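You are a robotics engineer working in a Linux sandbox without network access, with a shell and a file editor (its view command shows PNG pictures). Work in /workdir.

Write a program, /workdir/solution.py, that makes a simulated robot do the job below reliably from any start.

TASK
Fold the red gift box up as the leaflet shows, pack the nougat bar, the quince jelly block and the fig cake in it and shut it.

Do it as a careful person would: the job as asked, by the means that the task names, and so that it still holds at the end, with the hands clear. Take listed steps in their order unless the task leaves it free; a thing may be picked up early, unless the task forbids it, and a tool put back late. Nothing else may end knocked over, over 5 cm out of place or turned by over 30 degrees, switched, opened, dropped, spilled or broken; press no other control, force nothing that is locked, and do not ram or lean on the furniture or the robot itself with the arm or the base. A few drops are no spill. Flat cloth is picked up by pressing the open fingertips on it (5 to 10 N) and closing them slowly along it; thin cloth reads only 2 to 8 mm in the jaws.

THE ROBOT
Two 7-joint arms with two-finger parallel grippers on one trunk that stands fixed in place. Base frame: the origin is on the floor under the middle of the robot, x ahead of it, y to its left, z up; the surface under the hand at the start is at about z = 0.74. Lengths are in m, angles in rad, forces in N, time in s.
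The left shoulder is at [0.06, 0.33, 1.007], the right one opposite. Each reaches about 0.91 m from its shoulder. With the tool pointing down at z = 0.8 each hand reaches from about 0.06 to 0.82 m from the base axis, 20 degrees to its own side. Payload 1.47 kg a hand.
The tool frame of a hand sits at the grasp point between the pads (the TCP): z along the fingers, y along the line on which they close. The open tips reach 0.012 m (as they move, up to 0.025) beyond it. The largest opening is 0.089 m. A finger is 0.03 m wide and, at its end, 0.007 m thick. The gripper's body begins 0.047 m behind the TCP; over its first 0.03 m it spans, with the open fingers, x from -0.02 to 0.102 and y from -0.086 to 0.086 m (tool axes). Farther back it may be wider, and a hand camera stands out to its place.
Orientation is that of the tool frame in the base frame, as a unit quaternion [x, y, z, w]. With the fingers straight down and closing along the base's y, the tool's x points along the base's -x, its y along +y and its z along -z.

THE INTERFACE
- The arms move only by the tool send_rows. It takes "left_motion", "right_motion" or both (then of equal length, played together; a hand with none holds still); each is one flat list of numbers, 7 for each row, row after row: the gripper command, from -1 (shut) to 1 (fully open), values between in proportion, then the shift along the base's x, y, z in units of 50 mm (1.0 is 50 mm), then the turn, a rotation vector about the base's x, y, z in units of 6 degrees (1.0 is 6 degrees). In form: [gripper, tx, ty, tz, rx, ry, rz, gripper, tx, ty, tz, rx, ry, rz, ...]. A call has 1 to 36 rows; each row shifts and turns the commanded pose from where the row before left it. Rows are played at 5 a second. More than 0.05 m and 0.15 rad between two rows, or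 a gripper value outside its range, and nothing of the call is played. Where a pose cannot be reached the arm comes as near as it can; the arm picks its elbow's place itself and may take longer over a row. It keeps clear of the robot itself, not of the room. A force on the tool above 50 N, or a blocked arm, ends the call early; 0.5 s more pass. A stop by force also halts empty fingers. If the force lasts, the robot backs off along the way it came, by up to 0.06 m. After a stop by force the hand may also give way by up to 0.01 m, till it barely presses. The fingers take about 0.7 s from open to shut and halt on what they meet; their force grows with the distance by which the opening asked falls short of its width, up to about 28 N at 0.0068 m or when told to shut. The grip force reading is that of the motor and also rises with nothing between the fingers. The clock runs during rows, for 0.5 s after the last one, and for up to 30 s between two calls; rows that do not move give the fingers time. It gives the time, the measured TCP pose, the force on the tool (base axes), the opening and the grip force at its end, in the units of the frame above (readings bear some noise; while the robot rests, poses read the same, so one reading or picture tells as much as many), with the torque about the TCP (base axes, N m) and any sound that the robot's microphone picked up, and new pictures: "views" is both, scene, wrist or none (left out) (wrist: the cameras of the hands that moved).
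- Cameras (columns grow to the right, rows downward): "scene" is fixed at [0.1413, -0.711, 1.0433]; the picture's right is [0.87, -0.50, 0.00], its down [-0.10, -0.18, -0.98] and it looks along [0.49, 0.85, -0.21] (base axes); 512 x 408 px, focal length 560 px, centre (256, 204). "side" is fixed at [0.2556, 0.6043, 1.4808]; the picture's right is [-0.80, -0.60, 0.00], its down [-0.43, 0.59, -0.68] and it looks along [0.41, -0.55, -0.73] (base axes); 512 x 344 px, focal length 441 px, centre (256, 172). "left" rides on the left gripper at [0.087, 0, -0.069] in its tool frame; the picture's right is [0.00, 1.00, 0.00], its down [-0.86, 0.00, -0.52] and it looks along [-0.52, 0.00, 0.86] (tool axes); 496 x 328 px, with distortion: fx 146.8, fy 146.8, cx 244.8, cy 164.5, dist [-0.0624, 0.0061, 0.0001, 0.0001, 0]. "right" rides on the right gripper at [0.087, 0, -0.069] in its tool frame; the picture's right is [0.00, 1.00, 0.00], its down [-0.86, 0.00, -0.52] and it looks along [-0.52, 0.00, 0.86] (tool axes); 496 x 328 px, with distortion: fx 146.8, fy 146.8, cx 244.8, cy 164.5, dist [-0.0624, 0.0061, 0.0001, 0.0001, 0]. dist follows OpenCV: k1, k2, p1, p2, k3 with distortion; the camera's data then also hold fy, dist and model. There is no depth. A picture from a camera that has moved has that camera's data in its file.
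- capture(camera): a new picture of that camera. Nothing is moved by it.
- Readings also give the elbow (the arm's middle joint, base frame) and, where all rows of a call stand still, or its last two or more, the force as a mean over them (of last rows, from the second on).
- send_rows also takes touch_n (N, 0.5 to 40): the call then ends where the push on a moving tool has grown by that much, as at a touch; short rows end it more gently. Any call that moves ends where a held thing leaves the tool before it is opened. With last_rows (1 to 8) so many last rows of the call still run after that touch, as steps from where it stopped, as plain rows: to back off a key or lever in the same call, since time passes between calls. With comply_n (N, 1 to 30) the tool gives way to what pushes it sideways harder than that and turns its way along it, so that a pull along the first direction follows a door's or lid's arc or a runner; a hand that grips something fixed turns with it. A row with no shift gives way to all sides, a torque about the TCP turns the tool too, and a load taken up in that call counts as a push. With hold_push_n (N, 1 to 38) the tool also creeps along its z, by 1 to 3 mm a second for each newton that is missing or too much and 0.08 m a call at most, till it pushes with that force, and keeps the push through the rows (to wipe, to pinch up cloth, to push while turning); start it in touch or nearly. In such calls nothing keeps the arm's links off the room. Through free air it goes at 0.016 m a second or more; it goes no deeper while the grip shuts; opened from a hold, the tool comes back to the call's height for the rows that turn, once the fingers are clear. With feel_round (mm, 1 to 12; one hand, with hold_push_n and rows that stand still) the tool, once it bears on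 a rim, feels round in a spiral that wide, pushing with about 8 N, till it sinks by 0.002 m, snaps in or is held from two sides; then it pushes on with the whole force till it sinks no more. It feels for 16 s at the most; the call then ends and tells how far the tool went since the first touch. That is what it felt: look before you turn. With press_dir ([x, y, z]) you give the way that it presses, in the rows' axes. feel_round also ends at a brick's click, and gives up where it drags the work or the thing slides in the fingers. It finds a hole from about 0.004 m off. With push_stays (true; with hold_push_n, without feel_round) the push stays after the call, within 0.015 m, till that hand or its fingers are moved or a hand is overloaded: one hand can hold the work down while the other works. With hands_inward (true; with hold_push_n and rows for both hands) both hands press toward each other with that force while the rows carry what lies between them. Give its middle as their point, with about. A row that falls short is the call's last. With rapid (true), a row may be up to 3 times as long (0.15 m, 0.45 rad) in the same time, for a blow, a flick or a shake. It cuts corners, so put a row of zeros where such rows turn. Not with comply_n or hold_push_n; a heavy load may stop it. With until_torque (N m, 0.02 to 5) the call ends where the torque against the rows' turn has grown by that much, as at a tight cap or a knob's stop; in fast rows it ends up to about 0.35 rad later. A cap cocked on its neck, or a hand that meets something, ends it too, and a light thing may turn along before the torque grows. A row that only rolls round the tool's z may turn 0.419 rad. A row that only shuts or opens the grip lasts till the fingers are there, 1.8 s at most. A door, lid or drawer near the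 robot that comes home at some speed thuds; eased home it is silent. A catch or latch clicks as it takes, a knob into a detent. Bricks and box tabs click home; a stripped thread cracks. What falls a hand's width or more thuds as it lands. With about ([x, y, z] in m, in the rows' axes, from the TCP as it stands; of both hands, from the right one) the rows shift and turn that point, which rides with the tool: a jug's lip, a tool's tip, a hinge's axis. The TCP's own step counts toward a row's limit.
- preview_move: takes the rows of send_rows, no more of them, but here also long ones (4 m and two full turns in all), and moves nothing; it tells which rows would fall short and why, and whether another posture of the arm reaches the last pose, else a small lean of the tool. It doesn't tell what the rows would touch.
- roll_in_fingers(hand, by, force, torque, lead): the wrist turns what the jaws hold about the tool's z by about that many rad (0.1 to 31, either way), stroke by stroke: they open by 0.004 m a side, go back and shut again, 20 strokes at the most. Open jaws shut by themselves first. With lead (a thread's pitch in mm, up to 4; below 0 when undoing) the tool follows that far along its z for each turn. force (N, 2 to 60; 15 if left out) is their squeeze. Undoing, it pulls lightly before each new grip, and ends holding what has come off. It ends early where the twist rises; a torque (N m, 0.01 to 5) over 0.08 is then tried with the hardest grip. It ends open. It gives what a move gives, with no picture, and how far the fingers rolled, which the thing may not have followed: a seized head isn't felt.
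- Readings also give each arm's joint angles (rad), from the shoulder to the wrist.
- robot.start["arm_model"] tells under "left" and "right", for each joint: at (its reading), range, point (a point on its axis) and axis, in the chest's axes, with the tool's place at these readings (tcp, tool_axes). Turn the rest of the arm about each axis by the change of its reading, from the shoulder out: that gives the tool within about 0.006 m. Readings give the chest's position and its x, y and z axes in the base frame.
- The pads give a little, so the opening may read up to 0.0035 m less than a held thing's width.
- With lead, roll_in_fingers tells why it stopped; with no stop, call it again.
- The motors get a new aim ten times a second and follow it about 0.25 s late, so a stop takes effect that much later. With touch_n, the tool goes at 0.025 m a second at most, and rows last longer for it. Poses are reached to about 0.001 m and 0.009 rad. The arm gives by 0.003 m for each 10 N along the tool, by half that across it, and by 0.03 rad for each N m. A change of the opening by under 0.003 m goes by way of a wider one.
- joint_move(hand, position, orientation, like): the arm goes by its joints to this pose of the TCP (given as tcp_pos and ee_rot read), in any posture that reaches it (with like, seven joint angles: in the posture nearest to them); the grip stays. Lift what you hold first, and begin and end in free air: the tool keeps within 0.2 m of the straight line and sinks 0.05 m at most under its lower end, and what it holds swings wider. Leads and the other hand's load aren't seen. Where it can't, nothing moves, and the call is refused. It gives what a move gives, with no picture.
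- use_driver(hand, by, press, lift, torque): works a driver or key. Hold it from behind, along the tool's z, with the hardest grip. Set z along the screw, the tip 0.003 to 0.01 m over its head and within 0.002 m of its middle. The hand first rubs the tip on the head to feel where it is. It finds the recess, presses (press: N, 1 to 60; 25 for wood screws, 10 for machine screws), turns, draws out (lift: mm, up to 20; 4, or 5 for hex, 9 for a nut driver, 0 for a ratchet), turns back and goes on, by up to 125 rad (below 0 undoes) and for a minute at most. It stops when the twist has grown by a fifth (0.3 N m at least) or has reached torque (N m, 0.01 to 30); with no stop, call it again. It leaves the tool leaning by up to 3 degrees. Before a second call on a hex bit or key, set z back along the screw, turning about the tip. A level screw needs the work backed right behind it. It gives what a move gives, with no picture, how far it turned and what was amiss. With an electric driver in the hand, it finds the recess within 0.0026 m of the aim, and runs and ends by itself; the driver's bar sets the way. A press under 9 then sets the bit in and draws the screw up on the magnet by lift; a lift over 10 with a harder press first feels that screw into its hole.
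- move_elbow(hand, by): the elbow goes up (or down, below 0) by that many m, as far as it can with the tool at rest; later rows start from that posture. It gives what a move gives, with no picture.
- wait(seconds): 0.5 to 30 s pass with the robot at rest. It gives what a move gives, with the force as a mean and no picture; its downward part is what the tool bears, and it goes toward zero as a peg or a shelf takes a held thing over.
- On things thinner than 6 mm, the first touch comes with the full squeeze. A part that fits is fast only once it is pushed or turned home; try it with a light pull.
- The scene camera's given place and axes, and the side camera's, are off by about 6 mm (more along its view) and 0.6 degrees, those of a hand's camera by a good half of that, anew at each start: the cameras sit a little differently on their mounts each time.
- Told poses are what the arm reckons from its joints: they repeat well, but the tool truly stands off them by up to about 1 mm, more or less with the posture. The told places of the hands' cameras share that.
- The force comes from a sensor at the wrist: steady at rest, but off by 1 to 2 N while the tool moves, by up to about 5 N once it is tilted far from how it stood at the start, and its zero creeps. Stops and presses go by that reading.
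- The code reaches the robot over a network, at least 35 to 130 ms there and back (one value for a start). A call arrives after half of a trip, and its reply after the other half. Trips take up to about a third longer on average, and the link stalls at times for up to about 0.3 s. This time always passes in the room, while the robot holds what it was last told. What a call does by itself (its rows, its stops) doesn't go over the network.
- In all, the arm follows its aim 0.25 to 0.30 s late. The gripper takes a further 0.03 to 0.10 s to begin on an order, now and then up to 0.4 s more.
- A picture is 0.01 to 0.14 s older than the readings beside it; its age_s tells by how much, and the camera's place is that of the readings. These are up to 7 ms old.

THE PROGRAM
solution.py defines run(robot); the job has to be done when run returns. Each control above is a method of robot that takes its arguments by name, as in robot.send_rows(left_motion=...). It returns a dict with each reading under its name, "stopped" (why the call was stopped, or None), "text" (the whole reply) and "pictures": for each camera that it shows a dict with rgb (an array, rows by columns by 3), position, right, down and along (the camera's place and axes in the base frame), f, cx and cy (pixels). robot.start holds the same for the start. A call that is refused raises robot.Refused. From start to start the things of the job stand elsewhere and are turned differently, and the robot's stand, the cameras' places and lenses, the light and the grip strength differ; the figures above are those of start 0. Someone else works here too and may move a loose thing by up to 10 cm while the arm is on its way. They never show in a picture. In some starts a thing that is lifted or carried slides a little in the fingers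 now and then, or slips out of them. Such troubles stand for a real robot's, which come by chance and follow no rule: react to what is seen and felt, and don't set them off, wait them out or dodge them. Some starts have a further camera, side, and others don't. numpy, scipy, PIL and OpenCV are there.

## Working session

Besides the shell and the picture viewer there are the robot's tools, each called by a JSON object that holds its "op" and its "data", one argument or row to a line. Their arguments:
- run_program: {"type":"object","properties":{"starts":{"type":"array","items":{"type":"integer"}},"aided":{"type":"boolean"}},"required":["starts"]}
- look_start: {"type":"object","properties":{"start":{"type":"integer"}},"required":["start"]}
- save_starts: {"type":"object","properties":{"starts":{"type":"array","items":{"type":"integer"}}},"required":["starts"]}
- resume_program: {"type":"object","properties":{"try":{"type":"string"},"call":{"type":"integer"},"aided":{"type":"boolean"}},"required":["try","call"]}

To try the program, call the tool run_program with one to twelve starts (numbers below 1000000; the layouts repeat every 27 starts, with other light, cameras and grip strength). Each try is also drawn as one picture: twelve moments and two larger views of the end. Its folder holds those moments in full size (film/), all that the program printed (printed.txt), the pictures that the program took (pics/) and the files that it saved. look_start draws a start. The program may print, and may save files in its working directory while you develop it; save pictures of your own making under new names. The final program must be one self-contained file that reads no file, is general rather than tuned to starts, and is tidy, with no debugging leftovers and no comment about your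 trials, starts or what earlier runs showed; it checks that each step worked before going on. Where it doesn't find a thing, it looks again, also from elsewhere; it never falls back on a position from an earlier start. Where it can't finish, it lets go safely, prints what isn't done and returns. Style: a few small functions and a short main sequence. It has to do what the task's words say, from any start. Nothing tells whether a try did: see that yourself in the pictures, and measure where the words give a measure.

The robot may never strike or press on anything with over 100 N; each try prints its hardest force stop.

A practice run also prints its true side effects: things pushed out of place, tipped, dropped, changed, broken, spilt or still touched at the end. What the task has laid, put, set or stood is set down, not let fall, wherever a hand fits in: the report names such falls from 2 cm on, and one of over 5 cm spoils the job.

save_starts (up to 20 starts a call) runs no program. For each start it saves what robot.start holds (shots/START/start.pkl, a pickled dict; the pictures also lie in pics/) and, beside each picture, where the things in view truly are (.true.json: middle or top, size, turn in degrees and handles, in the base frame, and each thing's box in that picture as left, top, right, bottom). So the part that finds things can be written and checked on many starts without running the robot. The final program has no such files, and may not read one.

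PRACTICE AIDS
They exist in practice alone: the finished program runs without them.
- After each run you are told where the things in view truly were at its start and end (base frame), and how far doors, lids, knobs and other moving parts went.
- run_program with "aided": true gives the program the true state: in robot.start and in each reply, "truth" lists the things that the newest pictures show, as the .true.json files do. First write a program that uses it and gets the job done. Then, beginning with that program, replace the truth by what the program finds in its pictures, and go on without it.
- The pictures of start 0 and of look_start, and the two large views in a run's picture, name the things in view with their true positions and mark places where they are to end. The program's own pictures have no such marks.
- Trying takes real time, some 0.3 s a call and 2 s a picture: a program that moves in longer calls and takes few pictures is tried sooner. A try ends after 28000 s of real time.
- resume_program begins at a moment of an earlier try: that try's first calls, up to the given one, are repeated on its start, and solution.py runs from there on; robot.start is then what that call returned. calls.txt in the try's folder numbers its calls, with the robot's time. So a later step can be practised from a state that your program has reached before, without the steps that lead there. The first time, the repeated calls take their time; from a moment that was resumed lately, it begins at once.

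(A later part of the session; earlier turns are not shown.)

```bash
cd /workdir; ls; cat src/core.py
```

```text
dev
pics
runs
shots
solution.py
src
start0
tools
view
import re

import numpy as np
from scipy.spatial.transform import Rotation as Rot

TABLE = 740.0
CARD = 3.0
TIP = 24.5
OPEN = 88.9
POSTURE = [0.7, -0.3, -0.3, 2.1, -0.1, 1.3, -2.6]


def sd(a):
    return np.sin(np.radians(a))


def cd(a):
    return np.cos(np.radians(a))


def spin(a):
    return np.array([[cd(a), -sd(a)], [sd(a), cd(a)]])


def wrap(a, period=360):
    return (a + period / 2) % period - period / 2


def attitude(pose):
    """A pose is TCP x, y, z, the hand's lean along x and y, and the camera's bearing."""
    lx, ly, bearing = pose[3:]
    return Rot.from_rotvec([-ly, lx, 0], degrees=True) * Rot.from_euler('xz', [180, bearing], degrees=True)


def tip_reach(gap):
    """How far the fingertips stand out beyond the TCP at this opening."""
    return TIP - 54.4 + np.sqrt(55 ** 2 - (gap / 2 - 8.2) ** 2)


class Frame:
    """A place on the table; with side -1 its x axis is mirrored, so that +x is the left hand's side."""

    def __init__(self, x, y, yaw, side=1):
        self.origin, self.yaw, self.side = np.array([x, y, TABLE]), yaw, side
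        self.axes = np.eye(3)
        self.axes[:2, :2] = spin(yaw) * [side, 1]

    def of(self, hand):
        return Frame(*self.origin[:2], self.yaw, hand.side)

    def point(self, q):
        return self.origin + np.asarray(q, float) @ self.axes.T

    def local(self, p):
        return (p - self.origin) @ self.axes

    def pose(self, q, lean=(0, 0), turn=0, at=(0, 0, TIP)):
        """The pose that puts the tool's point `at` on q; turn swings the camera from the front inward."""
        pose = np.r_[0, 0, 0, self.axes[:2, :2] @ lean, self.yaw + 270 - self.side * turn]
        pose[:3] = self.point(q) - attitude(pose).apply(np.multiply(at, [1, self.side, 1]))
        return pose


class Hand:
    def __init__(self, rig, name, side):
        self.rig, self.name, self.side, self.loaded = rig, name, side, False
        self.gap = self.read('finger_gap') * 1000
        self.pose = np.r_[0, 0, 0, 0, 0, 180 - side * 150]
        self.sync()

    def read(self, key):
        return np.array(self.rig.reply[f'{self.name}_{key}'])

    def measured(self):
        rot = Rot.from_quat(self.read('ee_rot'))
        up = -rot.apply([0, 0, 1])
        lean = up[:2] / max(np.hypot(*up[:2]), 1e-9) * np.degrees(np.arccos(np.clip(up[2], -1, 1)))
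        x = (Rot.from_rotvec([lean[1], -lean[0], 0], degrees=True) * rot).apply([1, 0, 0])
        bearing = self.pose[5] + wrap(np.degrees(np.arctan2(x[1], x[0])) - self.pose[5])
        return np.r_[self.read('tcp_pos') * 1000, lean, bearing]

    def sync(self):
        self.pose = self.measured()

    def where(self, frame, at=(0, 0, TIP)):
        pose = self.measured()
        return frame.local(pose[:3] + attitude(pose).apply(np.multiply(at, [1, frame.side, 1])))

    def steps(self, way, step, turn):
        poses = [self.pose]
        for pose in way:
            d = pose - poses[-1]
            n = max(np.linalg.norm(d[:3]) / step, (np.hypot(*d[3:5]) + abs(d[5])) / turn, 1e-3)
            poses += list(np.linspace(poses[-1], pose, int(np.ceil(n - 1e-6)) + 1)[1:])
        return poses[1:]

    def rows(self, stages):
        poses = [self.pose] + [pose for pose, _ in stages]
        return [[np.clip(2 * gap / OPEN - 1, -1, 1), *((b - a)[:3] / 50),
                 *((attitude(b) * attitude(a).inv()).as_rotvec(degrees=True) / 6)]
                for a, (b, gap) in zip(poses, stages)]

    def follow(self, stages, **options):
        """Plays one row for each pair of pose and opening; False if the robot stopped on the way."""
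        while stages:
            self.gap = stages[:36][-1][1]
            if self.rig.send({self.name + '_motion': self.rows(stages[:36])}, **options):
                self.pose, stages = stages[:36][-1][0], stages[36:]
                continue
            self.sync()
            slip = re.search(r'row (\d+).*left the tool', self.rig.reply['stopped'])
            if not slip or self.loaded:
                return False
            (pose, gap), *stages = stages[int(slip[1]) - 1:]
            stages = [(p, gap) for p in self.steps([pose], 15, 5)] + stages
        if 'hold_push_n' in options:
            self.sync()
        return True

    def go(self, *way, gap=None, step=30, turn=8, rest=0, **options):
        poses = self.steps(way, step, turn)
        poses += (poses[-1:] or [self.pose]) * rest
        return self.follow([(pose, self.gap if gap is None else gap) for pose in poses], **options)

    def fly(self, *way, **options):
        """Moves through free air and takes out what the arm is left short."""
        done = self.go(*way, **options)
        self.sync()
        if done and np.linalg.norm((self.pose - way[-1])[:3]) > 0.5:
            done = self.go(way[-1])
        return done

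    def touch(self, pose, force=2, step=1.0):
        """Creeps toward the pose; True if something was met."""
        return not self.go(pose, touch_n=force, step=step)

    def shifted(self, d):
        return self.pose + np.r_[d, 0, 0, 0]


class Rig:
    def __init__(self, robot):
        self.robot, self.reply = robot, robot.start
        self.left, self.right = Hand(self, 'left', -1), Hand(self, 'right', 1)
        self.left.other, self.right.other = self.right, self.left
        self.hands = self.left, self.right

    def send(self, motions, **options):
        flat = {k: [float(v) for row in rows for v in row] for k, rows in motions.items()}
        self.reply = self.robot.send_rows(**flat, **options)
        return not self.reply['stopped']

    def picture(self, camera):
        return self.robot.capture(camera=camera)['pictures'][camera]
```

```bash
cd /workdir; cat src/steps.py; cat dev/aid.py; cat solution.py; ls runs; cat tools/last.sh; cat tools/pics.py
```

```text
from core import *

PAD = 15.0
FINGER = 5.0
HALF_X, HALF_Y = 83.25, 46.5
WALL = 62.5
OUT, BACK, FRONT = np.array([1, 0]), np.array([0, 1]), np.array([0, -1])


class Edge:
    """The upright plane across a crease: r runs outward along `out` from the box's middle, z up."""
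    gap = OPEN

    def __init__(self, hand, box, out, along=0.0):
        self.hand, self.frame, self.out = hand, box.of(hand), out
        self.base = np.abs(out[::-1]) * along
        self.turn = 0 if out[0] else 270
        self.sign = 1 if out[1] < 0 else -1

    def at(self, gap, finger=1, back=0.0):
        return 0, self.sign * finger * (gap / 2 + back), tip_reach(gap)

    def pose(self, r, z, lean=3, gap=OPEN, finger=1, back=0.0):
        """Puts the tip's edge of the outer (1) or inner (-1) finger on r, z."""
        return self.frame.pose([*(self.base + self.out * r), z], self.out * lean, self.turn, self.at(gap, finger, back))

    def where(self, gap=OPEN, finger=1):
        q = self.hand.where(self.frame, self.at(gap, finger))
        return np.array([q[:2] @ self.out, q[2]])

    def vector(self, r, z):
        return self.frame.axes @ [*(self.out * r), z]


class Blade(Edge):
    """The same plane, worked with the flat side of the shut fingers."""
    gap = 0

    def pose(self, r, z, lean=0):
        return self.frame.pose([*(self.base + self.out * r), z], self.out * lean, 270, self.at())

    def at(self, *_):
        return -PAD, 0, TIP


def rise(hand, height):
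    hand.sync()
    hand.go(hand.shifted([0, 0, max(TABLE + height - hand.pose[2], 1)]), step=20)
    hand.sync()


def hold(hand, box, spot, lean, turn=0, force=30):
    """Pins the card to the table with the shut fingertips."""
    frame = box.of(hand)
    down = attitude(frame.pose([0, 0, 0], lean, turn)).as_matrix()[2]
    low = CARD + PAD * abs(down[0]) + FINGER * abs(down[1])
    hand.fly(frame.pose([*spot, 130], lean, turn), frame.pose([*spot, low + 5], lean, turn), gap=0)
    if not hand.touch(frame.pose([*spot, low - 5], lean, turn), 3, 1.5):
        return False
    press = dict(hold_push_n=force, push_stays=True, press_dir=[0, 0, -1])
    hand.go(rest=4, **press)
    for _ in range(2):
        side = hand.read('wrist_force') * [1, 1, 0]
        if np.linalg.norm(side) > 3:
            hand.go(hand.shifted(side / 2.2), step=1.5, rest=1, **press)
    return hand.read('wrist_force')[2] > force / 2


def pry(edge, end, length, top, force=10):
    """Lifts a flat flap by friction on its rim, far enough that it stays off the table."""
    hand = edge.hand
    hand.fly(edge.pose(end + 7, 150), edge.pose(end + 7, 5), gap=edge.gap)
    hand.touch(edge.pose(end + 7, -2))
    z = edge.where()[1] + 0.3
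    hand.go(edge.pose(end + 5, z))
    if not hand.touch(edge.pose(end - 7, z), 1.5):
        return False

    def push(angle):
        return dict(hold_push_n=force, push_stays=True, press_dir=list(edge.vector(-cd(angle), -sd(angle))))

    hand.go(rest=4, **push(4))
    for a, b in (0, 12), (12, 30), (30, top):
        arc = [edge.vector(length * (cd(k) - cd(a)), length * (sd(k) - sd(a))) for k in np.linspace(a, b, 6)[1:]]
        hand.go(*map(hand.shifted, arc), **push((a + b) / 2))
    r, z = edge.where()
    hand.go(edge.pose(r + 14, z - 6), edge.pose(end + 8, z - 16), step=5)
    hand.sync()
    return True


def swing(edge, hinge, tip, angles, **options):
    """Swings a raised rim about the crease with the pad; tip is the rim's place at rest, from the crease."""
    radius, first = np.hypot(*tip), np.degrees(np.arctan2(tip[1], tip[0]))

    def pose(a):
        r = radius - np.interp(a, [first, first + 15, first + 40], [0, 4, 11])
        under = np.interp(a, [first, 50, 90], [tip[1] - 3, 7, 17])
        return edge.pose(hinge + r * cd(a), r * sd(a) - under)

    return edge.hand.go(*map(pose, angles), step=15, **options)


def front_pose(edge, a):
    if a <= 90:
        return edge.pose(HALF_Y + WALL * cd(a) + 1.5 * sd(a), max(3, WALL * sd(a) - 14.5))
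    return edge.pose(HALF_Y + 48 * cd(a) + 1.5 * sd(a), 1.5 + 48 * sd(a) - 1.5 * cd(a))


def tuck_in(hand, box, hinge, face, slack, height, lean=60, last=12, dwell=12):
    """Folds a side flap of a standing panel inward with one finger, then pinches it flat against the panel."""
    frame, (x, y), wide, radius = box.of(hand), hinge, 31, 24
    outside = y + face * (slack + 3)

    def sweep(a, extra=0.0):
        u, n = np.array([cd(a), -face * sd(a)]), np.array([sd(a), face * cd(a)])
        q = np.array([x, y]) + radius * u + (1.5 + extra) * n
        back = FINGER * np.interp(a, [60, 90], [1, 0])
        return frame.pose([*q, height], (lean, 0), 90, (PAD, -face * (wide / 2 + back), tip_reach(wide)))

    def straddle(depth, gap):
        return frame.pose([x - depth, outside, height], (lean, 0), 90, (PAD, face * gap / 2, tip_reach(gap)))

    start = sweep(0, slack + 19)
    away = np.r_[frame.axes @ [70, 0, 30], 0, 0, 0]
    stages = [(straddle(depth, gap), gap) for depth, gap in [(16, wide), (19, 27), (21, 23), (23, 19), (25, 15.5), (25, last)]]
    done = (hand.fly(start + away + [0, 0, 80, 0, 0, 0], start + away, start, gap=wide)
            and hand.go(*map(sweep, range(0, 71, 10)), straddle(-4, wide), stages[0][0], step=5)
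            and hand.follow(stages))
    yield
    hand.rig.robot.wait(seconds=dwell)
    hand.follow(stages[::-1])
    hand.go(straddle(-25, wide), step=6)
    hand.go(hand.pose + away)
    return done


def raise_wall(blade):
    """Swings the side wall up against the ears and irons the narrow top flat, so that both its creases will fold."""
    hand = blade.hand

    def arc(radius, a, lean=0, under=0):
        return blade.pose(HALF_X + radius * cd(a), radius * sd(a) - under, lean)

    hand.go(blade.pose(222, 4), blade.pose(210, 4), step=8)
    hand.go(*[arc(np.interp(a, [10, 40, 100], [127, 122, 112]), a, 0, np.interp(a, [10, 60, 100], [16, 12, 0]))
              for a in range(10, 101, 10)], step=8)
    yield 'raised'
    hand.go(arc(112, 70, 10), arc(112, 45, 25), arc(105, 35, 32), arc(79, 36, 32), step=15)
    yield 'released'
    hand.go(*[arc(79, a, (88 - a) * 0.6) for a in range(40, 89, 8)], step=5)
    yield 'up'
    for k in (78, 77), (72, 73), (67, 69), (66, 61):
        hand.go(blade.pose(*k), step=2)
        yield k
    hand.go(blade.pose(68, 75), blade.pose(110, 100), blade.pose(150, 120), blade.pose(160, 160), step=12)


ROLL = [(150, 80, 30, 60), (62, 76, 30, 60), (38, 66, 30, 60)]
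CLINCH = [(39, 58, 27, 56), (40, 52, 24, 53), (42, 46, 20, 49), (44.5, 41, 17, 45), (47, 37, 14, 41.5), (50, 34, 12, 38),
          (53, 31, 10, 34.5), (56, 28.5, 8, 31), (59, 26.5, 6, 27.5), (62, 25, 5, 24), (65, 24, 4, 20.5)]


def roll_wall(edge):
    """Rolls the inner half of the side wall over the ears and slides its tab over the floor to the slot."""
    hand = edge.hand

    def inner(r, z, lean, gap):
        return edge.pose(r, z, lean, gap, -1)

    hand.fly(inner(170, 150, 30, 60), inner(*ROLL[0]), gap=60)
    hand.go(*[inner(*k) for k in ROLL[1:]], step=5)
    hand.follow([(inner(*k), k[3]) for k in CLINCH])
    yield 'down'
    hand.go(inner(74, 20, 0, 17), inner(86, 14, 0, 17), gap=17, step=1)
    yield 'slot'
    hand.go(inner(70, 17, 0, 24), gap=24, step=3)
    hand.go(inner(70, 90, 0, 24), step=15)
    yield 'out'
    hand.go(inner(79, 80, 0, 0), gap=0, rest=2)
    hand.go(inner(79, 70, 0, 0), inner(79, 58, 0, 0), step=2)
    yield 'pressed'
    rise(hand, 150)
# development helpers: truth in place of vision, logging
import sys; sys.path.insert(0,'/workdir/src')
import builtins, core, pickle, os
from core import *
_log=open('log.txt','w')
def print(*a):
    builtins.print(*[np.round(x,1).tolist() if isinstance(x,np.ndarray) else (round(float(x),1) if isinstance(x,(float,np.floating)) else x) for x in a],file=_log,flush=True)
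SHORT={'front wall':'front','back wall':'back','lid':'lid','tuck flap':'tuck'}
for S in('left','right'):
    for k,v in {'front ear':'fe','back ear':'be','lid wing':'wing','outer wall':'out','wall top':'top','inner wall':'in'}.items(): SHORT[f'{S} {k}']=S[0]+v
class Dev(Rig):
    def __init__(s,robot):
        super().__init__(robot); s.T={}; s.n=0; s.note(robot.start)
    def note(s,r):
        for t in r.get('truth') or []:
            n=t['name'].replace('red gift box ',''); s.T[SHORT.get(n,n)]=t; s.fresh=getattr(s,'fresh',set())|{SHORT.get(n,n)}
    def send(s,motions,**o):
        ok=super().send(motions,**o); s.n+=1; s.note(s.reply)
        st=s.reply['stopped']
        if st and 'as much as was asked' not in st: print('  STOP',s.n,st[:100],F(s.left),F(s.right))
        extra=[l for l in s.reply['text'].split('\n') if any(w in l for w in('short','sound','click','thud','heard','crack','reach'))]
        if extra: print('  NOTE',s.n,[l[:200] for l in extra])
        return ok
    def picture(s,c):
        r=s.robot.capture(camera=c); s.n+=1; s.note(r); return r['pictures'][c]
    def truth(s,*cams,tag=''):
        s.fresh=set()
        for c in cams or ('scene',): s.picture(c)
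        t=s.T['red gift box']; yaw=t['yaw']
        for n in('lout','rout','front','back'):
            if n in s.fresh and False: pass
        s.box=Frame(t['centre'][0]*1000,t['centre'][1]*1000,yaw)
        cur={n:round(v['now'],getattr(s,'digits',None)) for n,v in sorted(s.T.items()) if 'now' in v}; cur['box']=(*[round(c*1000) for c in t['centre']],round(yaw),round(t['tilt']))
        old=getattr(s,'shown',{}); s.shown=cur
        print(f"   [{s.n}] {tag}",' '.join(f"{n}={v}" for n,v in cur.items() if v!=old.get(n,0)))
        return s.box
    def ang(s,n): return s.T[n]['now']
    def see(s,hand,tag,*cams):
        s.truth(*(cams or (hand.name,)),tag=f"{tag} F{np.round(F(hand),1).tolist()} g{hand.read('finger_gap')*1000:.1f}")
def F(h): return h.read('wrist_force')
import sys; sys.path.insert(0,'/workdir/dev')
from aid import *
from steps import *
def run(robot):
    r=Dev(robot); w=r.left; h=w.other; r.digits=1
    w.pose[5]=450; w.sync()
    box=r.truth('scene','side')
    f=box.of(w)
    def to(a,face,tag):
        # face 1: pad outside the wall pushes it in; -1: inner pad pushes it out
        y=-(46.5+50*cd(a)+face*1.5*sd(a)); z=1.5+50*sd(a)
        yield_=f.pose([40,y,z if (a>90)==(face>0) else 50],(0,0),270,(0,face*20,tip_reach(40)))
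        if (a>90)!=(face>0): yield_=f.pose([40,-(46.5+62*cd(a)+face*1.5),48],(0,0),270,(0,face*20,tip_reach(40)))
        w.go(yield_,step=3); F1=robot.wait(seconds=1)['left_wrist_force']; r.truth('scene',tag=f'{tag} F{np.round(F1,2)}')
    def free(a,wait=1):
        w.go(f.pose([40,-(46.5+55*cd(a)),48],(0,0),270,(0,0,tip_reach(40))),step=3); F1=robot.wait(seconds=wait)['left_wrist_force']; r.truth('scene',tag=f'  free F{np.round(F1,2)}')
    rise(w,200); w.fly(f.pose([40,-56,120],(0,0),270),gap=40); free(80)
    for a in(76,70,62):
        to(a,-1,f'out{a}'); free(a+5)
    free(66,20)
    to(80,1,'in80'); free(73)
    to(95,1,'in95'); free(80)
    to(50,-1,'out50'); free(58)
    to(95,1,'in95'); free(80); free(72)
003_start2
004_start2
005_start2
006_start2
007_start2
008_start2
009_start2
010_start19
011_start9
012_start9
013_start9
014_start9
015_start9
016_start9
017_start9
018_start9
019_start9
020_start9
021_start9
022_start9
023_start9
024_start9
025_start9
026_start9
027_start9
028_start9
029_start9
030_start9
031_start9
032_start9
d=$(ls -d runs/*/ | sort | tail -1); echo $d; grep -v 'changed by as much' $d/log.txt | cut -c1-${1:-260}
import sys,glob,cv2,numpy as np
# usage: pics.py run scale cols name...
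run=sorted(glob.glob('runs/*/'))[-1] if sys.argv[1]=='last' else glob.glob(f'runs/{sys.argv[1]}*/')[0]
sc=float(sys.argv[2]); cols=int(sys.argv[3]); fs=[]
for n in sys.argv[4:]:
    fs+=sorted(glob.glob(run+n+'*.png') if '/' in n else glob.glob(run+'pics/'+n+'*.png'))
ims=[]
for f in fs:
    im=cv2.imread(f); im=cv2.resize(im,None,fx=sc,fy=sc,interpolation=cv2.INTER_CUBIC if sc>1 else cv2.INTER_AREA)
    cv2.putText(im,f.split('/')[-1][:-4],(3,14),0,0.5,(0,255,0),1); ims.append(im)
W=max(i.shape[1] for i in ims);H=max(i.shape[0] for i in ims)
M=np.zeros((H*((len(ims)+cols-1)//cols),W*cols,3),'u1')
for k,i in enumerate(ims): M[k//cols*H:k//cols*H+i.shape[0],k%cols*W:k%cols*W+i.shape[1]]=i
cv2.imwrite('view/a.png',M); print(M.shape,len(ims))
```

```bash
cd /workdir; cat runs/017_start9/solution.py; cat runs/017_start9/log.txt | cut -c1-220; echo; cat runs/031_start9/solution.py; cat runs/031_start9/log.txt | cut -c1-220
```

```text
import sys; sys.path.insert(0,'/workdir/dev')
from aid import *
from steps import *
def run(robot):
    r=Dev(robot); box=r.truth('left','right')
    w=r.left; h=w.other
    for a in r.hands: a.go(np.r_[450,-a.side*220,1000,0,0,180])
    print(hold(h,box,(10,28),(38,0)),F(h)); box=r.truth('left')
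    e=Edge(w,box,BACK,20); print(pry(e,255,56,52),F(h)); box=r.truth('left','scene'); rise(w,120)
    e=Edge(w,box,FRONT,32); print(pry(e,108.7,62,50,11),F(h)); box=r.truth('left','scene')
    e=Edge(w,box,FRONT,35); a=r.ang('front')
    w.fly(e.pose(112,3))
    w.go(*[front_pose(e,k) for k in np.linspace(a,135,14)],step=10)
    w.go(front_pose(e,150),step=2,touch_n=9); print(e.where(),F(w)); r.truth('left')
    robot.wait(seconds=20)
    w.go(*[front_pose(e,k) for k in np.linspace(135,70,8)],step=10); w.go(w.shifted(e.vector(10,0))); rise(w,200); box=r.truth('left','scene')
    rise(h,130); print(hold(h,box,(122,0),(47,0)),F(h)); box=r.truth('left','scene')
    e=Edge(w,box,BACK,10); a=r.ang('tuck'); tip=np.array([152.5+56*cd(a)+1.5*sd(a),1.5+56*sd(a)-1.5*cd(a)])
    w.fly(e.pose(262,200),e.pose(262,3))
    a0=np.degrees(np.arctan2(tip[1],tip[0]))
    for a in(35,70,110,130,145):
        swing(e,46.5,tip,np.linspace(a0,a,7)); a0=a; print(F(w)@e.frame.axes); r.truth('scene','side')
    robot.wait(seconds=20); r.truth('scene','side')
    swing(e,46.5,tip,np.linspace(a0,65,9)); rise(w,280); r.truth('scene','side','left')
[2]  box [0.486, 0.082, 0.741] -84.0 t0 | 
True [-1.8, 0.2, 28.3]
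[10]  box [0.487, 0.083, 0.741] -84.0 t0 | 
True [-3.6, -0.9, 30.3]
[23]  box [0.486, 0.082, 0.741] -83.0 t0 | tuck=15
True [0.3, 1.2, 28.4]
[36]  box [0.489, 0.083, 0.741] -84.0 t0 | front=21 tuck=15?
[13.2, 36.7] [-3.8, 0.6, 3.0]
[41]  box [0.489, 0.083, 0.741] -84.0 t0 | front=135 lfe=-1 rfe=-1 tuck=15?
[46]  box [0.489, 0.083, 0.741] -84.0 t0 | front=80 lfe=-1 rfe=-1 tuck=15?
True [1.3, 1.3, 28.2]
[54]  box [0.486, 0.08, 0.741] -84.0 t0 | front=80 lfe=-1 rfe=-1 rtop=1 tuck=15?
[-0.1, 1.8, -0.1]
[59]  box [0.486, 0.08, 0.742] -84.0 t0 | back=16 front=80 lfe=-1? lid=15 rfe=-1 rtop=1 tuck=32
[-0.6, 1.2, 0.4]
[62]  box [0.486, 0.08, 0.741] -84.0 t0 | back=49 front=80 lfe=-1? lid=21 rfe=-1 rtop=1 tuck=29
[-0.5, 0.3, 0.3]
[65]  box [0.486, 0.08, 0.741] -84.0 t0 | back=98 front=80 lfe=-1? lid=17 rfe=-1 rtop=1 tuck=22
[-0.5, 0.2, 0.3]
[68]  box [0.486, 0.08, 0.741] -84.0 t0 | back=120 front=80 lfe=-1? lid=16 rfe=-1 rtop=1 tuck=21
[-0.6, 0.0, 0.5]
[71]  box [0.486, 0.08, 0.741] -84.0 t0 | back=135 front=80 lfe=-1? lid=17 rfe=-1 rtop=1 tuck=21
[73]  box [0.486, 0.08, 0.741] -84.0 t0 | back=135 front=80 lfe=-1? lid=17 rfe=-1 rtop=1 tuck=21
[78]  box [0.486, 0.08, 0.741] -84.0 t0 | back=79 front=80 lfe=-1? lid=8 rfe=-1 rtop=1 tuck=17

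import sys; sys.path.insert(0,'/workdir/dev')
from aid import *
from steps import *
def run(robot):
    r=Dev(robot); h=r.left; w=h.other
    h.pose[5]=186; h.sync(); w.pose[5]=-84; w.sync()
    box=r.truth('left','scene')
    w.go(box.of(w).pose([160,-30,230],(10,0),270)); w.go(box.of(w).pose([200,-30,200],(20,0),90))
    h.go(box.of(h).pose([120,-50,230],(10,0),0),box.of(h).pose([120,-50,230],(10,0),270))
    print(hold(h,box,(36,-4),(8,0),270),F(h)); box=r.truth('scene','side')
    for face in(1,-1):
        for _ in tuck_in(w,box,(80,face*46.5),face,6,40): print(F(w),F(h),w.read('finger_gap')*1000); r.truth('right')
        box=r.truth('right','scene')
    rise(w,150)
    b=Blade(w,box,OUT,-5)
    print(pry(b,217,66,52)); r.truth('right')
    for tag in raise_wall(b):
        print(tag,F(w)); r.truth('right')
    box=r.truth('right','scene')
    for tag in roll_wall(Edge(w,box,OUT,-5)):
        print(tag,F(w),w.read('finger_gap')*1000,w.read('grasp_force')); r.truth('right')
    rise(h,150)
    r.truth('left','right','scene','side')
   [2]  back=74 front=72 lbe=89 lfe=89 lid=6 lin=91 lout=89 ltop=89 lwing=-1 rfe=-1 tuck=14 box=(485, 80, 741, -85, 0)
True [-1.0, 1.0, 28.3]
   [14]  rbe=-1 rtop=1 box=(486, 79, 741, -85, 0)
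  STOP 18 stopped in row 3 (right hand): the held thing left the tool; the commanded pose is now the measured  [-1.5, 4.6, 30.3] [0.4, -0.3, -0.1]
[4.9, -14.6, 3.0] [-1.0, 5.0, 30.5] 12.9
   [20]  rbe=114 box=(490, 84, 741, -81, 0)
   [25]  back=66 ltop=88 rbe=85 box=(492, 85, 741, -79, 0)
[-1.3, -26.7, 4.9] [0.2, 13.6, 31.9] 12.3
   [30]  front=75 rfe=136 box=(492, 90, 741, -80, 0)
   [35]  front=74 rfe=89 box=(487, 89, 741, -85, 0)
True
   [47]  rin=21 rout=4 box=(487, 88, 741, -85, 0)
raised [0.0, -0.3, 0.7]
   [50]  rin=36 rout=83 rtop=8 box=(487, 87, 741, -85, 0)
released [-0.3, 0.0, -0.1]
   [52]  rin=22 rout=40 rtop=1
up [1.0, -0.4, -0.4]
   [54]  rout=89
(78, 77) [-1.0, -1.8, 1.2]
   [56]  rfe=106 rin=23 rout=94 rtop=4
(72, 73) [-0.7, -1.7, 4.4]
   [58]  rfe=124 rin=30 rout=98 rtop=10
(67, 69) [-1.1, -2.1, 7.2]
   [60]  rfe=141 rin=38 rout=100 rtop=17
(66, 61) [-2.6, 0.0, 10.4]
   [62]  rbe=117 rfe=136 rin=28 rtop=56
   [65]  rbe=85 rfe=89 rin=22 box=(487, 86, 741, -85, 0)
down [1.0, 0.3, 1.3] 21.6 2.1
   [71]  rbe=89 rin=72 rout=90 rtop=91
slot [-0.9, 17.1, 11.3] 20.1 9.4
   [73]  rin=77 rout=89 rtop=88 box=(487, 82, 741, -85, 0)
out [0.0, -0.3, -0.5] 23.7 0.0
   [76]  rbe=85 rfe=88 rin=45 rtop=52
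pressed [-2.9, 0.9, 12.4] 0.0 21.5
   [79]  rfe=94 rin=57 rout=58 rtop=60
   [85]  rfe=87 rin=44 rtop=51 box=(485, 83, 741, -85, 0)
```

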